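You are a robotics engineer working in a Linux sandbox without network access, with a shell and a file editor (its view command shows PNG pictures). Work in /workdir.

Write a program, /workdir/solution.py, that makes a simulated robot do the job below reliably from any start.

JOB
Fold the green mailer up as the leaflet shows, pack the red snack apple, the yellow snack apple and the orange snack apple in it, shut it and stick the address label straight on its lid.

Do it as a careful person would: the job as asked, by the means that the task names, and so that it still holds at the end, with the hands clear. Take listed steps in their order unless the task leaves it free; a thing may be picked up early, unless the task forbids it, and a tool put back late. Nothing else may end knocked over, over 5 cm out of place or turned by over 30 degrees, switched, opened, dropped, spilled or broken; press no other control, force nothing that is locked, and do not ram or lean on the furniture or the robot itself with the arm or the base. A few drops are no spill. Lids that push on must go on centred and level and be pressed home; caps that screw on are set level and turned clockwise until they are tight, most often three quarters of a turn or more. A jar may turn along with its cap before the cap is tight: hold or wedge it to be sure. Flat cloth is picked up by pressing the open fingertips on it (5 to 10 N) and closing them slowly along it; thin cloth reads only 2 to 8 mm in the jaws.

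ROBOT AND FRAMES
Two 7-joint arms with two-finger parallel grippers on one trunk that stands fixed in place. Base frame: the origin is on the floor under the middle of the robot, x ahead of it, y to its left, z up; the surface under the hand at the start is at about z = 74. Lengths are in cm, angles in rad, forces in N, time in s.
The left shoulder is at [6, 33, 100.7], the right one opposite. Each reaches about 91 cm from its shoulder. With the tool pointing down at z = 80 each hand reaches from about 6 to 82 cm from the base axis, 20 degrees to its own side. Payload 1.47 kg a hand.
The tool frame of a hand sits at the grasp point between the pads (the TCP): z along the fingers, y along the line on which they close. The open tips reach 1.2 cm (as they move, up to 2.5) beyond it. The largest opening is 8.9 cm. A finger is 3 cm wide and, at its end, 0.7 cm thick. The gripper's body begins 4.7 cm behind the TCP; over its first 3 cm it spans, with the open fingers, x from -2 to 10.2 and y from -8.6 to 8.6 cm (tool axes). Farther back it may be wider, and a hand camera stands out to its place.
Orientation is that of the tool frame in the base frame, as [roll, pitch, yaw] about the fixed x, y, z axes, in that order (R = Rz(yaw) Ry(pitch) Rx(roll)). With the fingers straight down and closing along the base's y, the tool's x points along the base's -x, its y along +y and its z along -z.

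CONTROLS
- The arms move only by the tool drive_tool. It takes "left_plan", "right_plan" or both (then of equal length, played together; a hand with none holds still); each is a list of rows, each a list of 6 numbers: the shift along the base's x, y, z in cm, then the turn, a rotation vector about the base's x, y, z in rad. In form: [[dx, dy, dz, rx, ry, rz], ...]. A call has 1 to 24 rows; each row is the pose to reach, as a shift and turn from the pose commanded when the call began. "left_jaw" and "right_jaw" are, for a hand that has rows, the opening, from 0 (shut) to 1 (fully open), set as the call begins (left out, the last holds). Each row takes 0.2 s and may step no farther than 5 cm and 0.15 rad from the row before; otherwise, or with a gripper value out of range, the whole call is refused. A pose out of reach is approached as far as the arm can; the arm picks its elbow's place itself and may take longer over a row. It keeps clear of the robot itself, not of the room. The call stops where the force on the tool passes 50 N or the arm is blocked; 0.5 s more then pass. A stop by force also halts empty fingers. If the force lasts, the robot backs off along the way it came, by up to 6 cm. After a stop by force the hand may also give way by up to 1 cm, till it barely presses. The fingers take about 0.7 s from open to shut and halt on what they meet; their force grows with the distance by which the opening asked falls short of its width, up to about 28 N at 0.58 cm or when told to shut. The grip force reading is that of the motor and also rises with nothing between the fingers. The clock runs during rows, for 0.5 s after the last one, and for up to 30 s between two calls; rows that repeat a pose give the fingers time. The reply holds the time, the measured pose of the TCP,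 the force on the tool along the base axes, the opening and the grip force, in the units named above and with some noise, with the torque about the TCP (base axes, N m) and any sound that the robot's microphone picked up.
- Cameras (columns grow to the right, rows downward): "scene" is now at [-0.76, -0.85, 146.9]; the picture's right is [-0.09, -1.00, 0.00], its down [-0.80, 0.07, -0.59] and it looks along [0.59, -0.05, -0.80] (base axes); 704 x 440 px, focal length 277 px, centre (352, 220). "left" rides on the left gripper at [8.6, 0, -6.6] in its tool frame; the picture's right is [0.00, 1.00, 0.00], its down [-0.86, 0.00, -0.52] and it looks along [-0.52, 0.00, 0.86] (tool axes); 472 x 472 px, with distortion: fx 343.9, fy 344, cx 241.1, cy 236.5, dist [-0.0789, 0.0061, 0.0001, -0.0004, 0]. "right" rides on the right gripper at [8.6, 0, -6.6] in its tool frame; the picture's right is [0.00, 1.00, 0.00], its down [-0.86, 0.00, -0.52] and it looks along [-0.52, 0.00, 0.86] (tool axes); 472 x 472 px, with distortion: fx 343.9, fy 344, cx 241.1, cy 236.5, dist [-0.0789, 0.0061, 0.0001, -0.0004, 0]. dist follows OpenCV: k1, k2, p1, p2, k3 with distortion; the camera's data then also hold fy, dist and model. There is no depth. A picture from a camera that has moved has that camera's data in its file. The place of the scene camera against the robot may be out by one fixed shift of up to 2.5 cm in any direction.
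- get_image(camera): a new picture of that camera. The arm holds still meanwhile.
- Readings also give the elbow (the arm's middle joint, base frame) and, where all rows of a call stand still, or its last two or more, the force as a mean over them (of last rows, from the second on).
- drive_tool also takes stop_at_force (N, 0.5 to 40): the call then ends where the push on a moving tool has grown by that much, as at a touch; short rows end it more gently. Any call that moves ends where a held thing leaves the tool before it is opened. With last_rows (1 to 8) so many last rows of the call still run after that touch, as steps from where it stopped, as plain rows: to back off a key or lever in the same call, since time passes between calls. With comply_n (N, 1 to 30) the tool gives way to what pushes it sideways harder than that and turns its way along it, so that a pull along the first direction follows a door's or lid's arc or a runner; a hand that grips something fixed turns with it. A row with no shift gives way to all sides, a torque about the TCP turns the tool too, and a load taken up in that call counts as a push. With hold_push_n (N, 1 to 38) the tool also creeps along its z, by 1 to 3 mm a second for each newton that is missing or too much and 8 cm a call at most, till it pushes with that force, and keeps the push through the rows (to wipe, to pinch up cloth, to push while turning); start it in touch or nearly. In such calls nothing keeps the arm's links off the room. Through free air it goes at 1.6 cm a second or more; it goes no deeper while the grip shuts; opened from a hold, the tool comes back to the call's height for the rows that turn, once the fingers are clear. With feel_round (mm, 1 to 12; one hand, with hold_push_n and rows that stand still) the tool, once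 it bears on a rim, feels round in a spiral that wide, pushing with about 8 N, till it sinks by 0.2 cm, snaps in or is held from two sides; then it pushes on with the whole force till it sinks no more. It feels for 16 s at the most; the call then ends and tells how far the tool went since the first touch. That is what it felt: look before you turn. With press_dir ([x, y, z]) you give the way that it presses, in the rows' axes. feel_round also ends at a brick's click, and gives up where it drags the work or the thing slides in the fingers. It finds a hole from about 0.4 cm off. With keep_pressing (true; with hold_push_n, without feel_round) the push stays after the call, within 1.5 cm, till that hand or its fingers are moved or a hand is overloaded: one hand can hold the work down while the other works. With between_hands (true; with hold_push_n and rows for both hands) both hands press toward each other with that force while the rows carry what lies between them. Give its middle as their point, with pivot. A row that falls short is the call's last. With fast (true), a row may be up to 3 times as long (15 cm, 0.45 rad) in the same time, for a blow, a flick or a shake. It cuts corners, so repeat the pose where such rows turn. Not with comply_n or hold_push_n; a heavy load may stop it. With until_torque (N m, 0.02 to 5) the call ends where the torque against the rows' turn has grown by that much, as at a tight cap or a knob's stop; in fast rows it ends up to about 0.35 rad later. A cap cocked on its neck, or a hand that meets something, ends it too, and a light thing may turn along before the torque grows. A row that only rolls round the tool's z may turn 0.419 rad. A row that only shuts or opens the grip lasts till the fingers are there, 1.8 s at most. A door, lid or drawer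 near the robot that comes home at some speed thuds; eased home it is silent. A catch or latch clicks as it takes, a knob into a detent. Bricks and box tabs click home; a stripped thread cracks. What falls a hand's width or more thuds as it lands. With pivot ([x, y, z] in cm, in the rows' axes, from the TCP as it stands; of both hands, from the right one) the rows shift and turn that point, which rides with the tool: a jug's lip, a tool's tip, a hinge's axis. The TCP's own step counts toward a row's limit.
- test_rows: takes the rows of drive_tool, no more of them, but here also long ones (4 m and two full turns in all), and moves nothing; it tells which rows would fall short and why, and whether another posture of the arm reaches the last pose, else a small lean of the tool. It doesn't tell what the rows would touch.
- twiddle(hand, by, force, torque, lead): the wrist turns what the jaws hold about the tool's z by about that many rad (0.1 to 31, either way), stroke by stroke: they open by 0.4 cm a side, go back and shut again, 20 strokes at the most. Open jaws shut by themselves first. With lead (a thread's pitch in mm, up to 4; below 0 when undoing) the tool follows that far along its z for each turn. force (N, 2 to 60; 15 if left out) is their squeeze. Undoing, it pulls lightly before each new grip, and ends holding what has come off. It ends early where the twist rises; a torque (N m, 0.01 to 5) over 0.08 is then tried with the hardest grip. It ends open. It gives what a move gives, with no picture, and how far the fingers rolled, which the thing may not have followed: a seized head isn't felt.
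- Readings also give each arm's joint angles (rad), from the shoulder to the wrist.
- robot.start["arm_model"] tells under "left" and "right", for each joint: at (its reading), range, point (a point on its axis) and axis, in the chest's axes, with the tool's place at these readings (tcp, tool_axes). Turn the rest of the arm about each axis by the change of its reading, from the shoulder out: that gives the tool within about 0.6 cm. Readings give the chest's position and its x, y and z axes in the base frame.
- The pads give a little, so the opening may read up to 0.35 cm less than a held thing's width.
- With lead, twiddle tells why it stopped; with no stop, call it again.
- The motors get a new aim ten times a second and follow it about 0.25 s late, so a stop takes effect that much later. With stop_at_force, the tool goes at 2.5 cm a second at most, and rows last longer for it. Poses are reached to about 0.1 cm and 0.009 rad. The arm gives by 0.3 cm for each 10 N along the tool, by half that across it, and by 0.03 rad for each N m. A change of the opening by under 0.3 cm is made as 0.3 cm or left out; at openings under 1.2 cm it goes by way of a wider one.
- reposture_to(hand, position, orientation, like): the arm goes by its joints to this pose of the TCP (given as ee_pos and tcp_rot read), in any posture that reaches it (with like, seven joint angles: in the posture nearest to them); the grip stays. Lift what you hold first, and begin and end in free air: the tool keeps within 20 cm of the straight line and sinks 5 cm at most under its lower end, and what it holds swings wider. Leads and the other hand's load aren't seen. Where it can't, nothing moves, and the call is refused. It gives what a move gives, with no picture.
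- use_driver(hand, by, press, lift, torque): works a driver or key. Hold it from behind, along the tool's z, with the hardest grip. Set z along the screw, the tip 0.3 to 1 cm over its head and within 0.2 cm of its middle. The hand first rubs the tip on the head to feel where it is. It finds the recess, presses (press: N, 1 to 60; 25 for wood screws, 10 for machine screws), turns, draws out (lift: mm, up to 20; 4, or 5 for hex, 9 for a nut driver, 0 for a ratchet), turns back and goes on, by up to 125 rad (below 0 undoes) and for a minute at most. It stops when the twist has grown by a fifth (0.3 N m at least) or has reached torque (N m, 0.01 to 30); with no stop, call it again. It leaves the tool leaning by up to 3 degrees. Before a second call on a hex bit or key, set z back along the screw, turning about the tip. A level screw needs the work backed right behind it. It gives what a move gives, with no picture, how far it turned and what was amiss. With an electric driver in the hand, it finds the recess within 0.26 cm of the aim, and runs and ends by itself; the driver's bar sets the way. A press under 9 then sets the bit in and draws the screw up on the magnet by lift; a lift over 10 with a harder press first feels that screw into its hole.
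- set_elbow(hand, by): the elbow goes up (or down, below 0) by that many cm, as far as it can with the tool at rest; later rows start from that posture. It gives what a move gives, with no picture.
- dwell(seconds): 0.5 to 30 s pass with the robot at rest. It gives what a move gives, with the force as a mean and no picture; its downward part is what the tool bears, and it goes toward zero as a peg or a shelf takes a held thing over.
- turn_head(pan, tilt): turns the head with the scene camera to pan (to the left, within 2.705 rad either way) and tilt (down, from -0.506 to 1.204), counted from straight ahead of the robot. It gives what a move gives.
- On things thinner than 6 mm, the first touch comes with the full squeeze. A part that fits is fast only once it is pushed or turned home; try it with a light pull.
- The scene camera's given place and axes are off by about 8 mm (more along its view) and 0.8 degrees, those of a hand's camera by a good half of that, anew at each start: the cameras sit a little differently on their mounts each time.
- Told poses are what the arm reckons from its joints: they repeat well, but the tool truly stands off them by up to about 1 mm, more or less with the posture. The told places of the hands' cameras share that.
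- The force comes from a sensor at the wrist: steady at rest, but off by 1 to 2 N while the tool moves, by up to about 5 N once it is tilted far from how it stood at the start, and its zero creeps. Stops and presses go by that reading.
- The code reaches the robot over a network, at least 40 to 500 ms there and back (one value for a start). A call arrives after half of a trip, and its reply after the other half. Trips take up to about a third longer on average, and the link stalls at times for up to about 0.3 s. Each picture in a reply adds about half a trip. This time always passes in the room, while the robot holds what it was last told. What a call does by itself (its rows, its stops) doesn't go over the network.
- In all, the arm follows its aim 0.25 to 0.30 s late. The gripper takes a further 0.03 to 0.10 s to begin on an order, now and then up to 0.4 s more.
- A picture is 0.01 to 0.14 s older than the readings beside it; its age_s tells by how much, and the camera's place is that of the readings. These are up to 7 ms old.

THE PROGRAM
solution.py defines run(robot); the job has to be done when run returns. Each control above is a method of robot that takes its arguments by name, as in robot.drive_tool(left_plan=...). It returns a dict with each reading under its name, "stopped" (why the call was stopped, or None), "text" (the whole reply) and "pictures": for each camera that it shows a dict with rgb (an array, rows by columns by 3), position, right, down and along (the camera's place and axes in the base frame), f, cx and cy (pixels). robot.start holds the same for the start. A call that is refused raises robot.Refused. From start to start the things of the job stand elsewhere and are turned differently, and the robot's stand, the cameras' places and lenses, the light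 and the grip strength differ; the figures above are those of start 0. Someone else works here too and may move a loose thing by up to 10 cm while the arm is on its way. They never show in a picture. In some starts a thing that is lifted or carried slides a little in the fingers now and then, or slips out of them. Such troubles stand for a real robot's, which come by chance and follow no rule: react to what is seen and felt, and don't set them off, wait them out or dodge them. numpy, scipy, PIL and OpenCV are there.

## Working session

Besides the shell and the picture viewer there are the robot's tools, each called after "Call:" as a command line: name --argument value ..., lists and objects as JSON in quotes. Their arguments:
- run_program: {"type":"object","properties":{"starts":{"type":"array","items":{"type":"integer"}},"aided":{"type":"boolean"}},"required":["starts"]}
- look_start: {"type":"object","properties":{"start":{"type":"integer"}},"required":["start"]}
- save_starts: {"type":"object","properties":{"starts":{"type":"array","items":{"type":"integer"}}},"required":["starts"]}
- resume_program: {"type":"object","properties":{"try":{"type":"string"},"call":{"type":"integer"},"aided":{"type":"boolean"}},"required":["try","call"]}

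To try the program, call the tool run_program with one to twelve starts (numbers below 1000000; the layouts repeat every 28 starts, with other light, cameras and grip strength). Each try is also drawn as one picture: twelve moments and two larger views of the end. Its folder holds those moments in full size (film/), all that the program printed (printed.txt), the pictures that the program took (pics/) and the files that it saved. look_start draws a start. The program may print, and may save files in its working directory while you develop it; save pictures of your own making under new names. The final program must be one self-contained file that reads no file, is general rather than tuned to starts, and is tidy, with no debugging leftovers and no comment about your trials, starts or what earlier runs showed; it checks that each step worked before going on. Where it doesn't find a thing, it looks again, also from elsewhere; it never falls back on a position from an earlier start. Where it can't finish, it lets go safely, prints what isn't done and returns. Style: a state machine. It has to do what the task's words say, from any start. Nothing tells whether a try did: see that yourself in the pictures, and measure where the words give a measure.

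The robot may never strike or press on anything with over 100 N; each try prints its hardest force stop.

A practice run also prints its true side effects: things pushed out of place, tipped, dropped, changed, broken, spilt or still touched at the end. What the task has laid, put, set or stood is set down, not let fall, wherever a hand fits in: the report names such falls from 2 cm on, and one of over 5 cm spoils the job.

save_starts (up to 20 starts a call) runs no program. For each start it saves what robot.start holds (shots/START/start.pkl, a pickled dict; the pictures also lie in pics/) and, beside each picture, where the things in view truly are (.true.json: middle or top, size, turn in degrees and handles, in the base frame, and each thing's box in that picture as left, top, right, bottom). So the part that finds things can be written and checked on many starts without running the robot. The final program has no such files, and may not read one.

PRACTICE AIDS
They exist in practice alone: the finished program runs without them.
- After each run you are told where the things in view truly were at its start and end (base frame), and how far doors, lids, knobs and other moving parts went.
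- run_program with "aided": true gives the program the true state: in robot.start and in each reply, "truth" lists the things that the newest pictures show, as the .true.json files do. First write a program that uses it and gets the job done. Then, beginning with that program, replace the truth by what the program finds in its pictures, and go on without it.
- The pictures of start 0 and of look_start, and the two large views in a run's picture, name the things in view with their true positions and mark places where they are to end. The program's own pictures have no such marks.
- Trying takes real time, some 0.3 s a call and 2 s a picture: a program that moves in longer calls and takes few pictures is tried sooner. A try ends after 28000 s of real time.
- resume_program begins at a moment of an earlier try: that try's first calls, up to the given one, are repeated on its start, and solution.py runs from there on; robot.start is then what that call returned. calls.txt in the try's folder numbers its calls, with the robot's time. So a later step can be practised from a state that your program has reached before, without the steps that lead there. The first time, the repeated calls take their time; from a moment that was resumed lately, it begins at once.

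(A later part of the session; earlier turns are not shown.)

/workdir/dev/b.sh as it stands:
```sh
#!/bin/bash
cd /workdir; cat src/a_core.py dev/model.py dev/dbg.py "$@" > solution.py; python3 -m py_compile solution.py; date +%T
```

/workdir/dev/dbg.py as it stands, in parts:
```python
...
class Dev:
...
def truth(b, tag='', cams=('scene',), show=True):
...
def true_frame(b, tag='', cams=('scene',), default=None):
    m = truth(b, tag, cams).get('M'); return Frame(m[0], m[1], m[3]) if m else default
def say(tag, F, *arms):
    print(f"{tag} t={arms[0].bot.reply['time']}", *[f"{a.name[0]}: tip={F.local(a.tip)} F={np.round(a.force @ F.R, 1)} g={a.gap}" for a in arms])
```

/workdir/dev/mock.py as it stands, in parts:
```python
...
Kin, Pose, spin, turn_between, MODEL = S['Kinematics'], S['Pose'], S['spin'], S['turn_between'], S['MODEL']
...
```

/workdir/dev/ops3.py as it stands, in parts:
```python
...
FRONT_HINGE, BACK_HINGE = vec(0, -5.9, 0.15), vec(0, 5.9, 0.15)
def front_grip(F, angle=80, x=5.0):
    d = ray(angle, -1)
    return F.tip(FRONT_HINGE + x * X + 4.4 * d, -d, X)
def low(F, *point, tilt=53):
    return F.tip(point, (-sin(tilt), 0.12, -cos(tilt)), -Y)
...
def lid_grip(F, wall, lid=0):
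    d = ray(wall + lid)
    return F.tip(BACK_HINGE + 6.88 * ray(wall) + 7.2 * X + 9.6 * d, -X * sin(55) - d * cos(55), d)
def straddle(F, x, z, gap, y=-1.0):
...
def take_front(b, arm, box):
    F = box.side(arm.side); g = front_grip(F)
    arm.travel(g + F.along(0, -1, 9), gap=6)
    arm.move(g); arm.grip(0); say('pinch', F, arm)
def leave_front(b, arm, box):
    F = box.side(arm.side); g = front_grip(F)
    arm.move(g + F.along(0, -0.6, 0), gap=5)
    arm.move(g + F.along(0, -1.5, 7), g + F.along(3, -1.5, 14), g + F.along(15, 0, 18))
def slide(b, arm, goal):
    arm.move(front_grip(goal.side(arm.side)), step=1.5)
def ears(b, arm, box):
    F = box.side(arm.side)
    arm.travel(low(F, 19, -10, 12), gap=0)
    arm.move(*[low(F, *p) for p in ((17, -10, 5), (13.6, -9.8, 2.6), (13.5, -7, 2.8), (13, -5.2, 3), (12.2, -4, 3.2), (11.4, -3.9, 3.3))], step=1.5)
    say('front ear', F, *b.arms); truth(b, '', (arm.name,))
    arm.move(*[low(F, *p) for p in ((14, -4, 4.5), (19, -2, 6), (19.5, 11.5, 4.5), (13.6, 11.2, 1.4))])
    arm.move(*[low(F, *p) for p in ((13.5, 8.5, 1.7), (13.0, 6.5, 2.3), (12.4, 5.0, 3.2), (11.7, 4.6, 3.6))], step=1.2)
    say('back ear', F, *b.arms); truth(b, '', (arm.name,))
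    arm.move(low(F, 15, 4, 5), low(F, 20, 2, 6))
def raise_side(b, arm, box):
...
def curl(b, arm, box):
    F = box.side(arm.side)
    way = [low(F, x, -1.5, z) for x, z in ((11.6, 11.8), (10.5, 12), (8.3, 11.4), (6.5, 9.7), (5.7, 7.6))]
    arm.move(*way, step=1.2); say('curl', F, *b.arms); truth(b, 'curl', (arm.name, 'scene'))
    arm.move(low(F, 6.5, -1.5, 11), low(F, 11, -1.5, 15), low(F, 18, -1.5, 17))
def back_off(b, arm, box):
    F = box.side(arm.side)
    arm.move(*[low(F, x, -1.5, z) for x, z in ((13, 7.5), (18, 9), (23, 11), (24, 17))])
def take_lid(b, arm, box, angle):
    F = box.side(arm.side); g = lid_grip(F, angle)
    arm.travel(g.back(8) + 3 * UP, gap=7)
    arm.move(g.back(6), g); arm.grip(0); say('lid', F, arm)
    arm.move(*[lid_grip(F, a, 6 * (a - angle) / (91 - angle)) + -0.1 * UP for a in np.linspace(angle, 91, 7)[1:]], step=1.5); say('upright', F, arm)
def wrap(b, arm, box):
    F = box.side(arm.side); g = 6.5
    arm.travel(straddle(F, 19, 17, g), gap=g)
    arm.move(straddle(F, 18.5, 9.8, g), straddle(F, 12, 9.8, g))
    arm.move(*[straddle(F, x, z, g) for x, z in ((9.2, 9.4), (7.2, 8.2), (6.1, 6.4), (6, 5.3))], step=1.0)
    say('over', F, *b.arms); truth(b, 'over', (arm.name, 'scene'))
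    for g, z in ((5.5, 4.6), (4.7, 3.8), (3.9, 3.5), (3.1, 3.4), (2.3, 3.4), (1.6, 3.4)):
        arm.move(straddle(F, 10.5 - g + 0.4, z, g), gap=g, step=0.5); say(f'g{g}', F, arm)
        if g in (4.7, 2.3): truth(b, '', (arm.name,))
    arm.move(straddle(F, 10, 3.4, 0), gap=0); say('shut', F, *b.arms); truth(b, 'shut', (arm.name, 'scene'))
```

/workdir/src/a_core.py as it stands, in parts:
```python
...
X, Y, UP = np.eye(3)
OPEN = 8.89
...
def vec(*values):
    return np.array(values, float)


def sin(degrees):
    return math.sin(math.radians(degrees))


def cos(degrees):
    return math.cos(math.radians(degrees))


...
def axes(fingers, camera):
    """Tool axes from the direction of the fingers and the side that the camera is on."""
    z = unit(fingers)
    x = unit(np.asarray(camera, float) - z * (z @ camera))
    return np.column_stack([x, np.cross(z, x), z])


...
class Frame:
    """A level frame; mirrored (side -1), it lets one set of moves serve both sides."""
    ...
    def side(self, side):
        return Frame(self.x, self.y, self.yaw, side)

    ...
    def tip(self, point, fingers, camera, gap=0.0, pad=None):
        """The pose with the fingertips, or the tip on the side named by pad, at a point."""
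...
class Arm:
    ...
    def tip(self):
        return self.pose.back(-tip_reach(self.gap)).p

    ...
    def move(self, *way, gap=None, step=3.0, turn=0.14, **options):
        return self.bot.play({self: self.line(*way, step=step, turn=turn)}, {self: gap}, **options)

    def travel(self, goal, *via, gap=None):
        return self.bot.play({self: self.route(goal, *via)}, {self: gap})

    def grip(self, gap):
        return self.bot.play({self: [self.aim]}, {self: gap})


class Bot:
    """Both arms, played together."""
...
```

Call:
resume_program --try "runs/023_start7" --call 53 --aided true

```text
start 7: the program crashed; ended at 192 s after 47 calls; force stops 1, the hardest at 52 N; side effects: apple mailer front is still touched; apple mailer right inner is still touched; picture: runs/027_start7/film.png
truly, at the start (base frame, cm): green mailer middle [48.4, 3.6, 74.1], turned -105.0 degrees; snack apple middle [48.2, -34.5, 76.5], turned -3.0 degrees; green mailer inside top [48.8, 3.5, 74.3], turned -105.0 degrees; snack apple middle [62.7, -37.9, 76.6], turned -105.0 degrees; snack apple middle [61.9, -20.2, 76.6], turned -143.0 degrees; address label middle [60.8, 35.2, 81.5], turned -94.0 degrees; green mailer front wall middle [39.4, 6.0, 74.1], turned to 0.0 degrees (shut 90.0, open 0.0); green mailer left front ear middle [42.8, 18.2, 74.1], turned to -0.0 degrees (shut 90.0, open 0.0); green mailer left outer wall middle [52.0, 16.9, 74.1], turned to -0.0 degrees (shut 90.0, open 0.0); green mailer back wall middle [57.4, 1.1, 74.1], turned to -0.0 degrees (shut 90.0, open 0.0); green mailer left wall top middle [53.0, 20.5, 74.1], turned to 0.0 degrees (shut 90.0, open 0.0); green mailer left back ear middle [60.6, 13.3, 74.1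], turned to 0.0 degrees (shut 90.0, open 0.0); green mailer right inner wall middle [42.8, -17.0, 74.1], turned to 0.0 degrees (shut 90.0, open 0.0); green mailer right front ear middle [36.2, -6.2, 74.1], turned to -0.0 degrees (shut 90.0, open 0.0); green mailer left inner wall middle [54.0, 24.1, 74.1], turned to 0.0 degrees (shut 90.0, open 0.0); green mailer right outer wall middle [44.8, -9.7, 74.1], turned to -0.0 degrees (shut 90.0, open 0.0)
truly, at the end (base frame, cm): green mailer middle [46.6, 13.1, 74.2], turned -88.0 degrees; snack apple middle [48.2, -34.5, 76.5], turned -3.0 degrees; green mailer inside top [47.0, 13.1, 74.3], turned -88.0 degrees; snack apple middle [62.7, -37.9, 76.6], turned -105.0 degrees; snack apple middle [61.9, -20.2, 76.6], turned -143.0 degrees; address label middle [60.8, 35.2, 81.5], turned -94.0 degrees; green mailer right inner wall middle [47.2, -2.2, 78.7], turned to 37.3 degrees (shut 90.0, open 0.0); green mailer front wall middle [40.0, 12.8, 77.5], turned to 78.7 degrees (shut 90.0, open 0.0); green mailer right front ear middle [42.1, 0.8, 77.7], turned to 37.5 degrees (shut 90.0, open 0.0); green mailer right wall top middle [47.3, -4.0, 75.5], turned to 77.5 degrees (shut 90.0, open 0.0); green mailer left front ear middle [41.0, 25.1, 77.7], turned to 35.1 degrees (shut 90.0, open 0.0); green mailer right outer wall middle [47.1, -0.6, 74.7], turned to 8.6 degrees (shut 90.0, open 0.0); green mailer right back ear middle [53.8, 1.3, 77.7], turned to 35.0 degrees (shut 90.0, open 0.0); green mailer left outer wall middle [46.0, 26.9, 74.2], turned to 0.5 degrees (shut 90.0, open 0.0); green mailer left wall top middle [45.8, 30.6, 74.5], turned to 47.7 degrees (shut 90.0, open 0.0); green mailer left back ear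 middle [52.8, 25.5, 77.7], turned to 35.1 degrees (shut 90.0, open 0.0)
truly, parts that move: green mailer front wall turns from 90 (shut) to 0 (open) degrees: 0 at the start, 0 to 80.3 on the way, 78.7 at the end; green mailer left front ear turns from 90 (shut) to 0 (open) degrees: -0 at the start, -0 to 72.8 on the way, 35.1 at the end; green mailer left outer wall turns from 90 (shut) to 0 (open) degrees: -0 at the start, -0 to 13.5 on the way, 0.5 at the end; green mailer back wall turns from 90 (shut) to 0 (open) degrees: -0 at the start, -0 to 65.2 on the way, 52.1 at the end; green mailer left wall top turns from 90 (shut) to 0 (open) degrees: 0 at the start, -0.2 to 73.1 on the way, 47.7 at the end; green mailer left back ear turns from 90 (shut) to 0 (open) degrees: 0 at the start, 0 to 73 on the way, 35.1 at the end; green mailer right inner wall turns from 90 (shut) to 0 (open) degrees: 0 at the start, 0 to 37.3 on the way, 37.3 at the end; green mailer right front ear turns from 90 (shut) to 0 (open) degrees: -0 at the start, -0 to 72 on the way, 37.5 at the end
[-6.09 -6.56  4.43] F=[-19.2  -2.1   6.4] g=0.39
ANG up (49.5, -4.5, 74.1, -93.0, 0) LbackE=35 LfrontE=40 Linner=43 Louter=14 Ltop=71 front=78
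ANG left done (49.0, -3.1, 74.2, -90.0, 0) LfrontE=35 Linner=18 Ltop=48 back=53 front=80
ANG free (49.0, -3.1, 74.2, -90.0, 0) LbackE=35 LfrontE=35 Linner=18 Ltop=48
pinch t=161.5 l: tip=[ 5.06 -6.69  4.44] F=[-0.4 -0.2 -0.1] g=0.27
front ear t=171.7 l: tip=[-5.08 -6.6   4.47] F=[-1.3 -0.4  0.7] g=0.33 r: tip=[11.41 -3.86  3.26] F=[ 0.9 -0.1 -0.3] g=0.0
ANG  (46.1, 12.0, 74.2, -90.0, 0) LbackE=35 LfrontE=35 Ltop=48 RfrontE=72 front=79
back ear t=177.6 l: tip=[-5.05 -6.6   4.48] F=[-0.4 -0.7  0.1] g=0.33 r: tip=[11.74  4.61  3.57] F=[ 0.8  0.8 -0.5] g=0.0
ANG  (46.0, 11.9, 74.2, -90.0, 0) LfrontE=35 RbackE=73 RfrontE=35 back=63 front=80
ANG tipped (46.3, 11.9, 75.9, -91.0, 17) LbackE=35 LfrontE=35 Linner=18 Ltop=48 RfrontE=35 back=53 front=80
ANG on (46.0, 12.0, 74.2, -90.0, 0) LbackE=35 LfrontE=35 Linner=18 Ltop=48 RfrontE=35 Rinner=4 Router=8 Rtop=4 back=52 front=80
half t=189.1 l: tip=[-4.98 -6.62  4.47] F=[-0.5  0.8  1. ] g=0.33 r: tip=[17.83 -2.4   8.58] F=[ 1.1 -0.4 -0.5] g=0.0
ANG half (46.1, 12.0, 74.2, -90.0, 0) LbackE=35 LfrontE=35 Ltop=48 RbackE=35 RfrontE=35 Rinner=12 Router=10 Rtop=66 front=79
  STOP stopped in row 9 (right hand): the force on the tool passed its limit at 52 N (the readings are from after the stop); th
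Traceback (most recent call last):
  File "solution.py", line 373, in run
    ears(b, R, box); raise_side(b, R, box); curl(b, R, box); truth(b, 'right done')
                     ~~~~~~~~~~^^^^^^^^^^^
  File "solution.py", line 339, in raise_side
    arm.move(*way[4:], step=1.2); say('up', F, *b.arms); truth(b, 'up', (arm.name, 'scene'))
    ~~~~~~~~^^^^^^^^^^^^^^^^^^^^
  File "solution.py", line 223, in move
    return self.bot.play({self: self.line(*way, step=step, turn=turn)}, {self: gap}, **options)
           ~~~~~~~~~~~~~^^^^^^^^^^^^^^^^^^^^^^^^^^^^^^^^^^^^^^^^^^^^^^^^^^^^^^^^^^^^^^^^^^^^^^^
  File "solution.py", line 264, in play
    raise Trouble(stopped or f'the {short[0]} arm fell short')
<run_path>.Trouble: stopped in row 9 (right hand): the force on the tool passed its limit at 52 N (the readings are from after the stop); the commanded pose is now the measured one
```

```bash
cd /workdir && head -22 runs/027_start7/printed.txt; cat runs/027_start7/calls.txt | sed -n '54,$p' | tr '\n' ';'
```

```text
front ear t=126.0 l: tip=[11.44 -3.85  3.28] F=[ 0.3 -0.8 -1.1] g=0.0 r: tip=[-5.08 -6.69  4.49] F=[-1.2 -0.3  1.3] g=0.33
ANG  (49.0, -3.2, 74.2, -90.0, 0) LfrontE=73 back=53 front=80
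back ear t=131.8 l: tip=[11.74  4.56  3.57] F=[ 0.   0.  -1.2] g=0.0 r: tip=[-5.08 -6.66  4.47] F=[-0.7 -1.   0.6] g=0.33
ANG  (49.0, -3.1, 74.2, -90.0, 0) LbackE=73 LfrontE=35 back=65 front=80
ANG tipped (49.3, -3.1, 75.9, -90.0, 17) LbackE=35 LfrontE=35 back=53 front=80
ANG on (49.0, -3.2, 74.2, -90.0, 0) LbackE=35 LfrontE=35 Linner=4 Louter=8 Ltop=4 back=53 front=80
half t=143.7 l: tip=[17.82 -2.45  8.52] F=[ 0.7 -1.5 -1.8] g=0.0 r: tip=[-5.06 -6.6   4.52] F=[-1.4  0.4  2.2] g=0.33
ANG half (49.2, -3.2, 74.3, -90.0, 1) LbackE=35 LfrontE=36 Linner=12 Louter=11 Ltop=66 back=53 front=79
up t=146.6 l: tip=[12.28 -0.88  7.42] F=[27.6 -5.9 33.6] g=0.0 r: tip=[-6.09 -6.56  4.43] F=[-19.2  -2.1   6.4] g=0.39
ANG up (49.5, -4.5, 74.1, -93.0, 0) LbackE=35 LfrontE=40 Linner=43 Louter=14 Ltop=71 front=78
ANG left done (49.0, -3.1, 74.2, -90.0, 0) LfrontE=35 Linner=18 Ltop=48 back=53 front=80
ANG free (49.0, -3.1, 74.2, -90.0, 0) LbackE=35 LfrontE=35 Linner=18 Ltop=48
pinch t=161.5 l: tip=[ 5.06 -6.69  4.44] F=[-0.4 -0.2 -0.1] g=0.27
front ear t=171.7 l: tip=[-5.08 -6.6   4.47] F=[-1.3 -0.4  0.7] g=0.33 r: tip=[11.41 -3.86  3.26] F=[ 0.9 -0.1 -0.3] g=0.0
ANG  (46.1, 12.0, 74.2, -90.0, 0) LbackE=35 LfrontE=35 Ltop=48 RfrontE=72 front=79
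back ear t=177.6 l: tip=[-5.05 -6.6   4.48] F=[-0.4 -0.7  0.1] g=0.33 r: tip=[11.74  4.61  3.57] F=[ 0.8  0.8 -0.5] g=0.0
ANG  (46.0, 11.9, 74.2, -90.0, 0) LfrontE=35 RbackE=73 RfrontE=35 back=63 front=80
ANG tipped (46.3, 11.9, 75.9, -91.0, 17) LbackE=35 LfrontE=35 Linner=18 Ltop=48 RfrontE=35 back=53 front=80
ANG on (46.0, 12.0, 74.2, -90.0, 0) LbackE=35 LfrontE=35 Linner=18 Ltop=48 RfrontE=35 Rinner=4 Router=8 Rtop=4 back=52 front=80
half t=189.1 l: tip=[-4.98 -6.62  4.47] F=[-0.5  0.8  1. ] g=0.33 r: tip=[17.83 -2.4   8.58] F=[ 1.1 -0.4 -0.5] g=0.0
ANG half (46.1, 12.0, 74.2, -90.0, 0) LbackE=35 LfrontE=35 Ltop=48 RbackE=35 RfrontE=35 Rinner=12 Router=10 Rtop=66 front=79
  STOP stopped in row 9 (right hand): the force on the tool passed its limit at 52 N (the readings are from after the stop); th
54 106.2 s drive_tool;55 107.5 s drive_tool;56 114.5 s drive_tool;57 120.1 s drive_tool;58 122.5 s drive_tool;59 126.0 s drive_tool;60 126.3 s get_image;61 129.4 s drive_tool;62 131.8 s drive_tool;63 132.0 s get_image;64 133.9 s drive_tool;65 135.4 s drive_tool;66 136.8 s drive_tool;67 137.0 s get_image;68 138.7 s drive_tool;69 140.1 s drive_tool;70 140.4 s get_image;71 143.7 s drive_tool;72 143.9 s get_image;73 146.6 s drive_tool;74 146.8 s get_image;75 147.2 s get_image;76 149.7 s drive_tool;77 149.9 s get_image;78 151.6 s drive_tool;79 154.7 s drive_tool;80 154.9 s get_image;81 158.6 s drive_tool;82 160.2 s drive_tool;83 161.5 s drive_tool;84 164.5 s drive_tool;85 168.1 s drive_tool;86 171.7 s drive_tool;87 171.9 s get_image;88 175.1 s drive_tool;89 177.6 s drive_tool;90 177.8 s get_image;91 179.5 s drive_tool;92 180.9 s drive_tool;93 182.3 s drive_tool;94 182.5 s get_image;95 184.2 s drive_tool;96 185.6 s drive_tool;97 185.8 s get_image;98 189.1 s drive_tool;99 189.4 s get_image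;100 192.2 s drive_tool;
```

View /workdir/runs/027_start7/film.png

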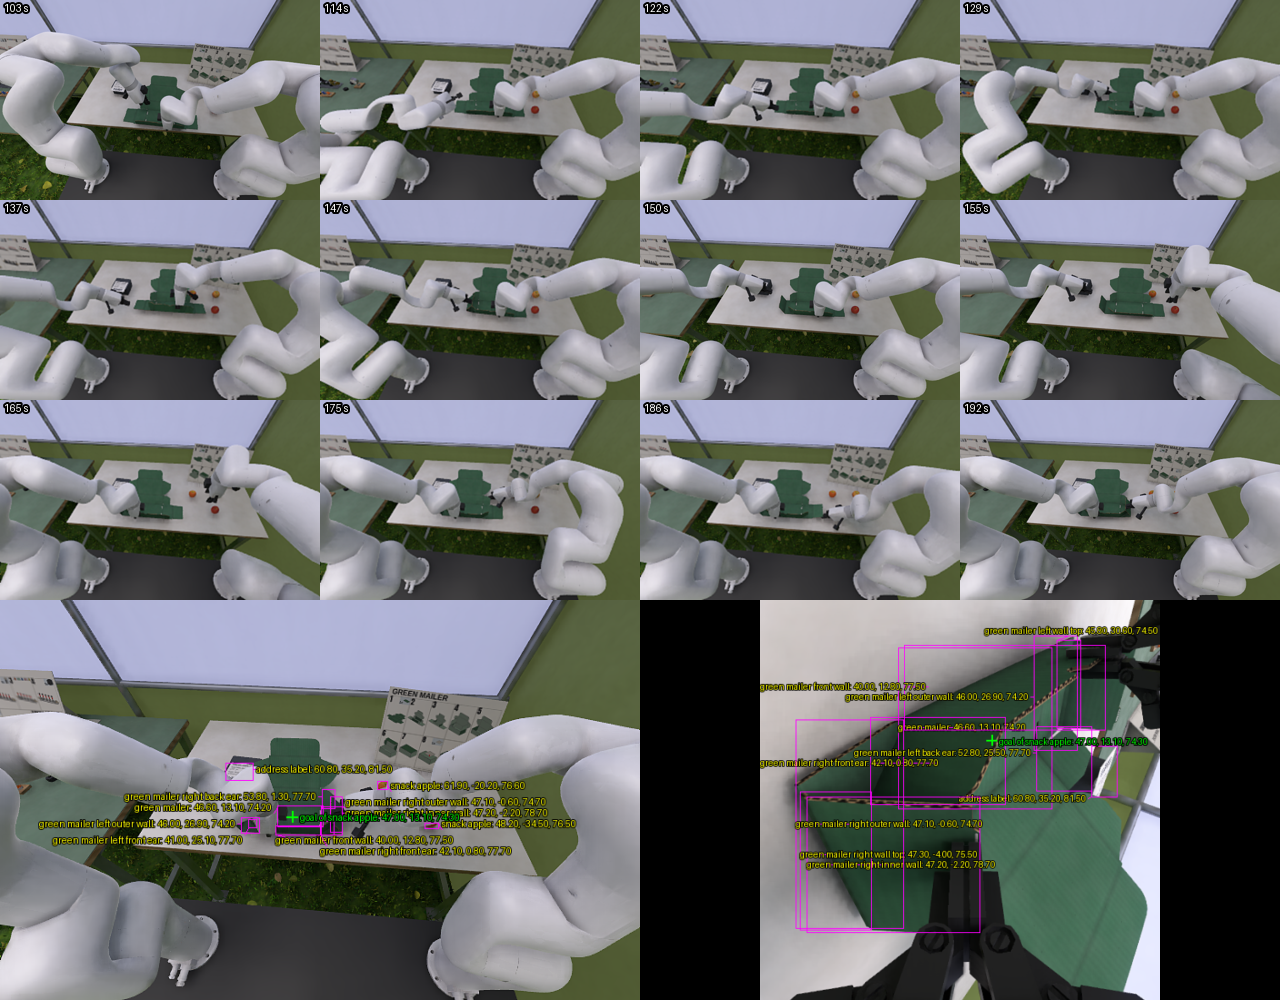

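```bash
cd /workdir && python3 - <<'EOF'
s=open('dev/ops3.py').read()
s=s.replace("def front_grip(F, angle=80,","def front_grip(F, angle=74,")
s=s.replace("((17, -10, 5), (13.6, -9.8, 2.6), (13.5, -7, 2.8), (13, -5.2, 3), (12.2, -4, 3.2), (11.4, -3.9, 3.3))","((17, -10.2, 5), (13.6, -10, 2.6), (13.5, -7, 2.8), (13, -5.2, 3), (12, -3.6, 3.4), (10.5, -2.3, 3.8), (8.7, -1.8, 3.8))")
s=s.replace("((14, -4, 4.5), (19, -2, 6),","((12, -2, 4.3), (15, -2, 5.5), (19, -1, 6),")
s=s.replace("(12.4, 5.0, 3.2), (11.7, 4.6, 3.6))","(12.4, 5.0, 3.2), (11.5, 3.6, 3.8), (10.4, 2.7, 4), (9.2, 2.4, 4))")
s=s.replace("arm.move(low(F, 15, 4, 5), low(F, 20, 2, 6))","arm.move(low(F, 12, 2.6, 4.6), low(F, 15, 2.6, 5.5), low(F, 20, 2, 6))")
s=s.replace("arm.move(*way[4:], step=1.2);","arm.move(*way[4:], step=1.2, stop_at_force=15);")
s=s.replace("arm.move(*way, step=1.2); say('curl'","arm.move(*way, step=1.2, stop_at_force=15); say('curl'")
s+='''
def down(x, y, z, camera=(0, -1, 0)):
    return Pose((x, y, z), axes(-UP, vec(*camera)))
def park(b, arm, at, to):
    arm.travel(down(*at, 92), gap=OPEN)
    arm.move(down(*at, 76.8)); f0 = arm.force; arm.grip(0)
    arm.move(down(*at, 85)); print('apple', arm.gap, arm.force - f0)
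    arm.move(down(*to, 85), down(*to, 76.9), step=4); arm.grip(7.5); arm.move(down(*to, 88), step=4.5)
'''
open('dev/ops3.py','w').write(s)
EOF
cat > dev/r.py <<'EOF'
def run(robot):
    b = Bot(Dev(robot)); L, R = b.arms
    box = Frame(48.1, -0.1, -90)
    L.move(L.aim + vec(0, 8, 8))
    leave_front(b, R, box)
    park(b, R, (48.2, -34.5), (48, -49)); park(b, R, (62.7, -37.9), (58, -49)); park(b, R, (61.9, -20.2), (68, -47))
    box = true_frame(b, 'free', default=box)
    take_front(b, R, box)
    box = Frame(54, -7, -90)
    slide(b, R, box)
    ears(b, L, box); raise_side(b, L, box); back_off(b, L, box); d = truth(b, 'left done')
    if d.get('Louter', 90) < 30: return
    leave_front(b, R, box)
    box = true_frame(b, 'free', default=box)
    take_front(b, L, box)
    box = Frame(54, 2, -90); slide(b, L, box)
    ears(b, R, box); raise_side(b, R, box); curl(b, R, box); truth(b, 'right done')
EOF
dev/b.sh dev/ops3.py dev/r.py && python3 dev/mock.py | grep -v '^ANG\| t='
```

```text
09:59:12
apple 0.3 [0. 0. 0.]
apple 0.3 [0. 0. 0.]
apple 0.3 [0. 0. 0.]
time 112.20000000000006 calls 59
```

Call:
resume_program --try "runs/023_start7" --call 53 --aided true

```text
start 7: the program ran to its end; ended at 261 s after 81 calls; force stops 0; side effects: apple mailer front is still touched; picture: runs/028_start7/film.png
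truly, at the start (base frame, cm): green mailer middle [48.4, 3.6, 74.1], turned -105.0 degrees; snack apple middle [48.2, -34.5, 76.5], turned -3.0 degrees; green mailer inside top [48.8, 3.5, 74.3], turned -105.0 degrees; snack apple middle [62.7, -37.9, 76.6], turned -105.0 degrees; snack apple middle [61.9, -20.2, 76.6], turned -143.0 degrees; address label middle [60.8, 35.2, 81.5], turned -94.0 degrees; green mailer front wall middle [39.4, 6.0, 74.1], turned to 0.0 degrees (shut 90.0, open 0.0); green mailer left front ear middle [42.8, 18.2, 74.1], turned to -0.0 degrees (shut 90.0, open 0.0); green mailer left outer wall middle [52.0, 16.9, 74.1], turned to -0.0 degrees (shut 90.0, open 0.0); green mailer back wall middle [57.4, 1.1, 74.1], turned to -0.0 degrees (shut 90.0, open 0.0); green mailer left wall top middle [53.0, 20.5, 74.1], turned to 0.0 degrees (shut 90.0, open 0.0); green mailer left back ear middle [60.6, 13.3, 74.1], turned to 0.0 degrees (shut 90.0, open 0.0); green mailer right inner wall middle [42.8, -17.0, 74.1], turned to 0.0 degrees (shut 90.0, open 0.0); green mailer right front ear middle [36.2, -6.2, 74.1], turned to -0.0 degrees (shut 90.0, open 0.0); green mailer left inner wall middle [54.0, 24.1, 74.1], turned to 0.0 degrees (shut 90.0, open 0.0); green mailer right outer wall middle [44.8, -9.7, 74.1], turned to -0.0 degrees (shut 90.0, open 0.0)
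truly, at the end (base frame, cm): green mailer middle [54.1, 2.1, 74.2], turned -90.0 degrees; snack apple middle [48.0, -48.9, 76.5], turned -2.0 degrees; green mailer inside top [54.5, 2.1, 74.3], turned -90.0 degrees; snack apple middle [57.9, -49.0, 76.6], turned -105.0 degrees; snack apple middle [68.0, -46.9, 76.6], turned -143.0 degrees; address label middle [60.8, 35.2, 81.5], turned -94.0 degrees; green mailer front wall middle [47.2, 2.2, 77.5], turned to 74.0 degrees (shut 90.0, open 0.0); green mailer left front ear middle [49.5, 13.4, 78.0], turned to 60.3 degrees (shut 90.0, open 0.0); green mailer right inner wall middle [54.0, -13.7, 83.0], turned to 31.3 degrees (shut 90.0, open 0.0); green mailer left outer wall middle [54.1, 15.4, 76.0], turned to 30.5 degrees (shut 90.0, open 0.0); green mailer right wall top middle [54.0, -13.2, 79.4], turned to 8.7 degrees (shut 90.0, open 0.0); green mailer left wall top middle [54.1, 18.7, 77.9], turned to 0.9 degrees (shut 90.0, open 0.0); green mailer left back ear middle [60.8, 13.7, 78.0], turned to 53.0 degrees (shut 90.0, open 0.0); green mailer right front ear middle [49.6, -8.7, 78.0], turned to 71.7 degrees (shut 90.0, open 0.0); green mailer left inner wall middle [54.1, 21.8, 79.9], turned to 1.0 degrees (shut 90.0, open 0.0); green mailer back wall middle [62.3, 2.1, 76.7], turned to 46.4 degrees (shut 90.0, open 0.0)
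truly, parts that move: green mailer front wall turns from 90 (shut) to 0 (open) degrees: 0 at the start, 0 to 79.6 on the way, 74 at the end; green mailer left front ear turns from 90 (shut) to 0 (open) degrees: -0 at the start, -0 to 117.5 on the way, 60.3 at the end; green mailer left outer wall turns from 90 (shut) to 0 (open) degrees: -0 at the start, -0 to 88.4 on the way, 30.5 at the end; green mailer back wall turns from 90 (shut) to 0 (open) degrees: -0 at the start, -0 to 65 on the way, 46.4 at the end; green mailer left wall top turns from 90 (shut) to 0 (open) degrees: 0 at the start, -0.2 to 8.9 on the way, 0.9 at the end; green mailer left back ear turns from 90 (shut) to 0 (open) degrees: 0 at the start, 0 to 104.9 on the way, 53 at the end; green mailer right inner wall turns from 90 (shut) to 0 (open) degrees: 0 at the start, 0 to 62 on the way, 31.3 at the end; green mailer right front ear turns from 90 (shut) to 0 (open) degrees: -0 at the start, -0 to 113.8 on the way, 71.7 at the end
tip=[9.25 2.4  4.05] F=[ 0.4 -0.3 -0.7] g=0.0 r: tip=[-5.02 -7.08  4.39] F=[-1.1 -0.3  0.1] g=0.27
ANG  (54.0, -7.1, 74.2, -90.0, 0) LbackE=105 LfrontE=60 back=64 front=74
ANG tipped (54.3, -7.0, 75.9, -90.0, 17) LfrontE=60 back=52 front=74
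ANG on (54.0, -7.2, 74.2, -90.0, 0) LbackE=53 LfrontE=60 Linner=4 Louter=8 Ltop=5 back=51 front=74
half t=196.9 l: tip=[17.84 -2.39  8.56] F=[-0.1 -0.4 -1.3] g=0.0 r: tip=[-5.04 -7.09  4.36] F=[-1.4 -0.   0.7] g=0.33
ANG half (54.0, -7.2, 74.2, -90.0, 0) LbackE=57 LfrontE=72 Linner=8 Louter=47 Ltop=9 back=51 front=74
up t=201.1 l: tip=[10.93 -1.52  6.15] F=[ 0.7 -0.9  0.1] g=0.0 r: tip=[-5.05 -7.08  4.35] F=[-1.8  0.2  0.1] g=0.33
ANG up (54.1, -7.2, 74.2, -90.0, 0) LbackE=88 LfrontE=89 Linner=1 Louter=88 Ltop=1 front=74
ANG left done (54.0, -7.1, 74.2, -90.0, 0) LfrontE=68 Linner=1 Ltop=1 back=48 front=74
ANG free (54.0, -7.1, 74.1, -90.0, 0) LbackE=53 LfrontE=63 Linner=1 Louter=40 Ltop=1
pinch t=217.0 l: tip=[ 4.98 -7.09  4.36] F=[ 0.   0.  -0.2] g=0.27
front ear t=227.4 l: tip=[-5.05 -7.08  4.34] F=[-0.9  0.7  0.2] g=0.33 r: tip=[ 8.68 -1.78  3.81] F=[ 0.9 -0.3  0.2] g=0.0
ANG  (54.0, 2.1, 74.2, -90.0, 0) LfrontE=60 Louter=31 RfrontE=114 back=48 front=73
back ear t=234.8 l: tip=[-5.05 -7.1   4.33] F=[-1.1 -0.6 -0.6] g=0.27 r: tip=[9.29 2.42 4.02] F=[1.3 0.5 0. ] g=0.0
ANG  (54.0, 2.1, 74.2, -90.0, 0) LfrontE=60 Louter=31 RbackE=101 RfrontE=58 back=65 front=74
ANG tipped (54.3, 2.0, 76.0, -90.0, 18) LbackE=53 LfrontE=60 Linner=1 Louter=31 RfrontE=58 back=53 front=73
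ANG on (54.0, 2.1, 74.2, -90.0, 1) LbackE=53 LfrontE=60 Linner=1 Louter=31 RfrontE=58 Rinner=4 Router=8 Rtop=4 front=73
half t=246.7 l: tip=[-5.04 -7.07  4.41] F=[-1.3  0.2  0.3] g=0.33 r: tip=[17.83 -2.34  8.6 ] F=[ 1.4 -0.2  0.2] g=0.0
ANG half (54.0, 2.1, 74.2, -90.0, 1) LbackE=53 LfrontE=60 Louter=31 RbackE=56 RfrontE=71 Rinner=8 Router=45 Rtop=10 front=73
up t=250.9 l: tip=[-5.05 -7.07  4.39] F=[-1.6  0.3 -0.2] g=0.33 r: tip=[10.95 -1.56  6.13] F=[ 1.9 -0.5  0.5] g=0.0
ANG up (54.0, 2.1, 74.2, -90.0, 1) LbackE=53 LfrontE=60 Louter=31 RbackE=87 RfrontE=88 Rinner=1 Router=87 Rtop=1 front=73
curl t=258.0 l: tip=[-5.2  -6.97  4.25] F=[-2.6  0.  -1.3] g=0.33 r: tip=[ 6.24 -1.38  9.19] F=[ 3.1 -1.2  6.1] g=0.0
ANG curl (54.1, 2.3, 74.2, -90.0, 0) LfrontE=60 Louter=31 RbackE=94 RfrontE=99 Rinner=62 Router=93 Rtop=9 back=46 front=74
ANG right done (54.1, 2.1, 74.2, -90.0, 0) LbackE=53 LfrontE=60 Linner=1 Louter=30 RfrontE=72 Rinner=31 Rtop=9 back=46 front=74
```

```bash
cd /workdir && tail -5 runs/028_start7/calls.txt; grep apple runs/028_start7/printed.txt; cat > dev/r.py <<'EOF'
def run(robot):
    b = Bot(Dev(robot)); L, R = b.arms
    box = Frame(54.1, 2.1, -90)
    leave_front(b, L, box)
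    take_lid(b, L, box, 47); box = true_frame(b, 'upright', ('scene', 'right'), default=box)
    wrap(b, R, box)
EOF
dev/b.sh dev/ops3.py dev/r.py && python3 dev/mock.py -v | grep -v '^ANG\| t='
```

```text
130 258.0 s drive_tool
131 258.2 s get_image
132 258.6 s get_image
133 260.9 s drive_tool
134 261.1 s get_image
apple 5.16 [ 0.1  0.  -0.9]
apple 5.19 [-0.1 -0.1 -1.1]
apple 5.25 [-0.1 -0.1 -1.5]
10:07:59
   #1 leave_front:317 n=8 near=12 !l J3 0.1 J4 2.5 J5[-0.5,-0.0] J6[0.35,1.0] J7[1.9,2.6] e=0.000
   #2 leave_front:318 n=11 near=12 !l J3 0.1 J4 2.4 J5[-0.4,-0.2] J6[0.41,0.8] J7[2.0,2.5] e=0.000Traceback (most recent call last):
  File "/workdir/dev/mock.py", line 47, in <module>
    S['run'](m); print('time', m.t, 'calls', m.n)
    ~~~~~~~~^^^
  File "solution.py", line 375, in run
    take_lid(b, L, box, 47); box = true_frame(b, 'upright', ('scene', 'right'), default=box)
    ~~~~~~~~^^^^^^^^^^^^^^^
  File "solution.py", line 350, in take_lid
    arm.travel(g.back(8) + 3 * UP, gap=7)
    ~~~~~~~~~~^^^^^^^^^^^^^^^^^^^^^^^^^^^
  File "solution.py", line 226, in travel
    return self.bot.play({self: self.route(goal, *via)}, {self: gap})
                                ~~~~~~~~~~^^^^^^^^^^^^
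  File "solution.py", line 204, in route
    raise Trouble(f'the {self.name} arm cannot reach {goal.p.round()}')
<run_path>.Trouble: the left arm cannot reach [75. 18. 94.]
```

```bash
cd /workdir && sed -i 's/-X \* sin(55) - d \* cos(55), d)/-X * sin(72) - d * cos(72), d)/; s/7.2 \* X + 9.6 \* d/7.2 * X + 9.9 * d/' dev/ops3.py && cat > dev/r.py <<'EOF'
def run(robot):
    b = Bot(Dev(robot)); L, R = b.arms
    box = Frame(50, 0, -90); slide(b, L, box)
    leave_front(b, L, box)
    take_lid(b, L, box, 47); box = true_frame(b, 'upright', ('scene', 'right'), default=box)
    wrap(b, R, box)
EOF
dev/b.sh dev/ops3.py dev/r.py && python3 dev/mock.py -v | grep -v '^ANG\| t='
```

```text
10:08:11
   #1 slide:320 n=17 near=10 !l J3 0.0 J4 2.5 J5[-0.5,0.0] J6[0.36,1.1] J7[1.9,2.7] e=0.000
   #2 leave_front:317 n=1 near=10 !l J3 0.0 J4 2.5 J5[-0.5,-0.5] J6[0.36,0.4] J7[2.7,2.7] e=0.000
   #3 leave_front:318 n=11 near=10 !l J3 0.1 J4 2.5 J5[-0.4,-0.2] J6[0.43,0.9] J7[2.1,2.7] e=0.000
   #4 take_lid:350 n=22 near=25 l J3 0.2 J4 2.4 J5[-0.1,1.1] J6[0.90,1.7] J7[-1.3,1.9] e=0.000
   #5 take_lid:351 n=4 near=36 l J3 0.0 J4 1.1 J5[1.2,1.2] J6[1.61,1.7] J7[-1.4,-1.4] e=0.000
   #6 take_lid:351 n=1 near=36 l J3 0.0 J4 1.1 J5[1.2,1.2] J6[1.61,1.6] J7[-1.4,-1.4] e=0.000
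   #7 take_lid:352 n=12 near=24 l J3 0.0 J4 2.1 J5[1.2,1.4] J6[1.27,1.6] J7[-2.6,-1.5] e=0.000
   #8 wrap:355 n=24 near=24 r J3 0.0 J4 2.3 J5[-0.0,0.0] J6[0.68,0.9] J7[-1.5,2.1] e=0.000
   #9 wrap:355 n=9 near=29 r J3 0.0 J4 2.3 J5[-0.0,-0.0] J6[0.90,1.0] J7[-2.9,-1.6] e=0.000
   #10 wrap:356 n=6 near=31 r J3 0.0 J4 2.3 J5[-0.0,0.0] J6[0.77,0.9] J7[-2.9,-2.7] e=0.000
   #11 wrap:357 n=11 near=25 r J3 0.0 J4 2.2 J5[-0.0,-0.0] J6[0.70,0.8] J7[-2.7,-2.6] e=0.000
   #12 wrap:360 n=3 near=24 r J3 0.0 J4 2.1 J5[-0.0,-0.0] J6[0.69,0.7] J7[-2.6,-2.6] e=0.000
   #13 wrap:360 n=2 near=24 r J3 0.0 J4 2.1 J5[-0.0,-0.0] J6[0.67,0.7] J7[-2.6,-2.6] e=0.000
   #14 wrap:360 n=1 near=25 r J3 0.0 J4 2.1 J5[0.0,0.0] J6[0.67,0.7] J7[-2.6,-2.6] e=0.000
   #15 wrap:360 n=1 near=25 r J3 0.0 J4 2.2 J5[0.0,0.0] J6[0.66,0.7] J7[-2.6,-2.6] e=0.000
   #16 wrap:360 n=1 near=25 r J3 0.0 J4 2.2 J5[0.0,0.0] J6[0.66,0.7] J7[-2.6,-2.6] e=0.000
   #17 wrap:360 n=1 near=26 r J3 0.0 J4 2.2 J5[0.0,0.0] J6[0.66,0.7] J7[-2.7,-2.7] e=0.000
   #18 wrap:362 n=1 near=26 r J3 0.0 J4 2.2 J5[0.0,0.0] J6[0.66,0.7] J7[-2.7,-2.7] e=0.000
time 36.39999999999999 calls 18
```

```bash
cd /workdir && sed -i 's/arm.travel(straddle(F, 19, 17, g), gap=g)/arm.travel(straddle(F, 23, 17, g), F.point(25, -3, 20), gap=g)/' dev/ops3.py && dev/b.sh dev/ops3.py dev/r.py
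```

```text
10:08:21
```

Call:
resume_program --try "runs/028_start7" --call 133 --aided true

```text
start 7: the program ran to its end; ended at 307 s after 26 calls; force stops 0; side effects: apple mailer lid is still touched; apple mailer flap is still touched; apple mailer left dust is still touched; picture: runs/029_start7/film.png
truly, at the start (base frame, cm): green mailer middle [48.4, 3.6, 74.1], turned -105.0 degrees; snack apple middle [48.2, -34.5, 76.5], turned -3.0 degrees; green mailer inside top [48.8, 3.5, 74.3], turned -105.0 degrees; snack apple middle [62.7, -37.9, 76.6], turned -105.0 degrees; snack apple middle [61.9, -20.2, 76.6], turned -143.0 degrees; address label middle [60.8, 35.2, 81.5], turned -94.0 degrees; green mailer front wall middle [39.4, 6.0, 74.1], turned to 0.0 degrees (shut 90.0, open 0.0); green mailer left front ear middle [42.8, 18.2, 74.1], turned to -0.0 degrees (shut 90.0, open 0.0); green mailer left outer wall middle [52.0, 16.9, 74.1], turned to -0.0 degrees (shut 90.0, open 0.0); green mailer back wall middle [57.4, 1.1, 74.1], turned to -0.0 degrees (shut 90.0, open 0.0); green mailer left wall top middle [53.0, 20.5, 74.1], turned to 0.0 degrees (shut 90.0, open 0.0); green mailer left back ear middle [60.6, 13.3, 74.1], turned to 0.0 degrees (shut 90.0, open 0.0); green mailer right inner wall middle [42.8, -17.0, 74.1], turned to 0.0 degrees (shut 90.0, open 0.0); green mailer right front ear middle [36.2, -6.2, 74.1], turned to -0.0 degrees (shut 90.0, open 0.0); green mailer left inner wall middle [54.0, 24.1, 74.1], turned to 0.0 degrees (shut 90.0, open 0.0); green mailer right outer wall middle [44.8, -9.7, 74.1], turned to -0.0 degrees (shut 90.0, open 0.0)
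truly, at the end (base frame, cm): green mailer middle [49.5, 0.1, 74.1], turned -90.0 degrees; snack apple middle [48.0, -48.9, 76.5], turned -2.0 degrees; green mailer inside top [49.9, 0.1, 74.3], turned -90.0 degrees; snack apple middle [57.9, -49.0, 76.6], turned -105.0 degrees; snack apple middle [68.0, -46.9, 76.6], turned -143.0 degrees; address label middle [60.8, 35.2, 81.5], turned -94.0 degrees; green mailer right front ear middle [44.4, -11.2, 78.1], turned to 57.8 degrees (shut 90.0, open 0.0); green mailer right back ear middle [53.3, -11.4, 77.6], turned to 53.6 degrees (shut 90.0, open 0.0); green mailer left lid wing middle [55.1, 11.9, 86.8], turned to 0.2 degrees (shut 90.0, open 0.0); green mailer right outer wall middle [49.4, -13.6, 74.6], turned to 8.3 degrees (shut 90.0, open 0.0); green mailer right wall top middle [49.4, -17.4, 75.2], turned to 8.6 degrees (shut 90.0, open 0.0); green mailer right lid wing middle [55.0, -11.7, 86.8], turned to -0.6 degrees (shut 90.0, open 0.0); green mailer tuck flap middle [53.9, 0.1, 95.5], turned to 0.8 degrees (shut 90.0, open 0.0); green mailer right inner wall middle [49.3, -20.0, 77.9], turned to 30.7 degrees (shut 90.0, open 0.0); green mailer lid middle [55.0, 0.1, 86.7], turned to 9.9 degrees (shut 90.0, open 0.0); green mailer front wall middle [42.3, 0.2, 77.3], turned to 68.4 degrees (shut 90.0, open 0.0)
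truly, parts that move: green mailer front wall turns from 90 (shut) to 0 (open) degrees: 0 at the start, 0 to 79.6 on the way, 68.4 at the end; green mailer left front ear turns from 90 (shut) to 0 (open) degrees: -0 at the start, -0 to 117.5 on the way, 60 at the end; green mailer left outer wall turns from 90 (shut) to 0 (open) degrees: -0 at the start, -0 to 88.4 on the way, 8.8 at the end; green mailer back wall turns from 90 (shut) to 0 (open) degrees: -0 at the start, -0 to 87 on the way, 87 at the end; green mailer left wall top turns from 90 (shut) to 0 (open) degrees: 0 at the start, -0.2 to 8.9 on the way, 0.9 at the end; green mailer left back ear turns from 90 (shut) to 0 (open) degrees: 0 at the start, 0 to 104.9 on the way, 50.8 at the end; green mailer right inner wall turns from 90 (shut) to 0 (open) degrees: 0 at the start, 0 to 62 on the way, 30.7 at the end; green mailer right front ear turns from 90 (shut) to 0 (open) degrees: -0 at the start, -0 to 113.8 on the way, 57.8 at the end
lid t=275.4 l: tip=[ 7.16 17.31 12.34] F=[-1.3 -0.3 -0.1] g=0.33
upright t=278.7 l: tip=[ 7.17  4.5  17.05] F=[-1.6 -0.5  4.7] g=0.33
ANG upright (49.3, 0.1, 74.2, -90.0, 0) LbackE=51 LfrontE=60 RbackE=54 Rinner=31 Rtop=9 back=86 lid=11
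over t=294.9 l: tip=[-7.1   5.25 17.05] F=[-0.  -0.2  4.6] g=0.33 r: tip=[ 9.27 -0.97  5.33] F=[0.  0.2 0.1] g=6.51
ANG over (49.4, 0.2, 74.2, -90.0, 0) RbackE=54 RfrontE=58 Rinner=31 Router=9 Rtop=9 front=68 lid=10
g5.5 t=297.0 r: tip=[ 8.14 -0.95  4.6 ] F=[-0.3  0.   0.2] g=5.52
g4.7 t=298.2 r: tip=[ 8.6  -0.96  3.85] F=[-0.3  0.2 -0.1] g=4.71
ANG  (49.5, 0.1, 74.1, -90.0, 0) RbackE=54 RfrontE=58 Router=8 Rtop=9 back=87 front=68 lid=10
g3.9 t=300.1 r: tip=[ 8.97 -0.94  3.55] F=[-0.4  0.1  0. ] g=3.93
g3.1 t=301.6 r: tip=[ 9.3  -1.    3.48] F=[-0.6  0.1  0.1] g=3.12
g2.3 t=303.2 r: tip=[ 9.74 -0.98  3.46] F=[-0.4  0.2  0.1] g=2.31
ANG  (49.5, 0.1, 74.1, -90.0, 0) RbackE=54 RfrontE=58 Rinner=31 Router=8 Rtop=9 front=68 lid=10
g1.6 t=305.1 r: tip=[10.05 -0.98  3.45] F=[-0.3  0.   0. ] g=1.65
shut t=306.7 l: tip=[-7.07  5.22 17.05] F=[ 0.9 -0.7  4. ] g=0.33 r: tip=[10.04 -0.96  3.41] F=[-0.4 -0.1  0. ] g=0.0
ANG shut (49.5, 0.1, 74.1, -90.0, 0) RbackE=54 RfrontE=58 Rinner=31 Router=8 Rtop=9 front=68 lid=10
```

```bash
cd /workdir && cat runs/029_start7/calls.txt | sed -n '134,146p' | tr '\n' ';'; cat >> dev/ops3.py <<'EOF'
def prongs(F, x, z, y=0.0, gap=3.8):
    return F.tip((x, y, z), (0, sin(8), -cos(8)), -X, gap)
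def ears_in(b, arm, box, y=0.0, gap=3.8):
    F = box.side(arm.side)
    arm.travel(prongs(F, 17.5, 15, y, gap), gap=gap)
    arm.move(prongs(F, 16.5, 4.6, y, gap)); arm.move(prongs(F, 11.5, 4.4, y, gap), step=1.0)
    say('ears in', F, *b.arms); truth(b, 'ears in', (arm.name, 'scene'))
    arm.move(prongs(F, 11.5, 8, y, gap), prongs(F, 11.5, 16, y, gap)); truth(b, 'let go', (arm.name, 'scene'))
EOF
cat > dev/r.py <<'EOF'
def run(robot):
    b = Bot(Dev(robot)); L, R = b.arms
    box = Frame(49.4, 0.1, -90)
    L.aim = lid_grip(box.side(-1), 91, 6) + -0.1 * UP
    ears_in(b, R, box, -0.6, 4.8)
    wrap(b, R, box)
EOF
dev/b.sh dev/ops3.py dev/r.py && python3 dev/mock.py -v | grep -v '^ANG\| t=' | head -7
```

```text
134 262.6 s drive_tool;135 264.1 s drive_tool;136 267.1 s drive_tool;137 272.2 s drive_tool;138 273.8 s drive_tool;139 275.4 s drive_tool;140 278.7 s drive_tool;141 278.9 s get_image;142 279.3 s get_image;143 285.0 s drive_tool;144 289.8 s drive_tool;145 291.8 s drive_tool;146 294.9 s drive_tool;10:21:33
   #1 ears_in:375 n=22 near=28 r J3 0.0 J4 2.4 J5[-0.1,-0.0] J6[0.67,0.8] J7[-1.1,2.1] e=0.000
   #2 ears_in:376 n=4 near=35 r J3 0.0 J4 2.4 J5[-0.1,-0.1] J6[0.45,0.7] J7[-1.1,-1.1] e=0.000
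   #3 ears_in:376 n=6 near=33 r J3 0.0 J4 2.4 J5[-0.1,-0.1] J6[0.46,0.5] J7[-1.1,-1.0] e=0.000
   #4 ears_in:378 n=5 near=29 r J3 0.0 J4 2.3 J5[-0.1,-0.1] J6[0.53,0.8] J7[-1.0,-1.0] e=0.000
   #5 wrap:355 n=11 near=30 !r J3 0.1 J4 2.3 J5[-0.1,-0.0] J6[0.83,1.0] J7[-3.0,-1.2] e=0.000
   #6 wrap:356 n=6 near=38 r J3 0.0 J4 2.3 J5[-0.0,0.0] J6[0.77,0.9] J7[-2.9,-2.7] e=0.000
   #7 wrap:357 n=11 near=32 r J3 0.0 J4 2.2 J5[-0.0,-0.0] J6[0.69,0.8] J7[-2.7,-2.6] e=0.000
```

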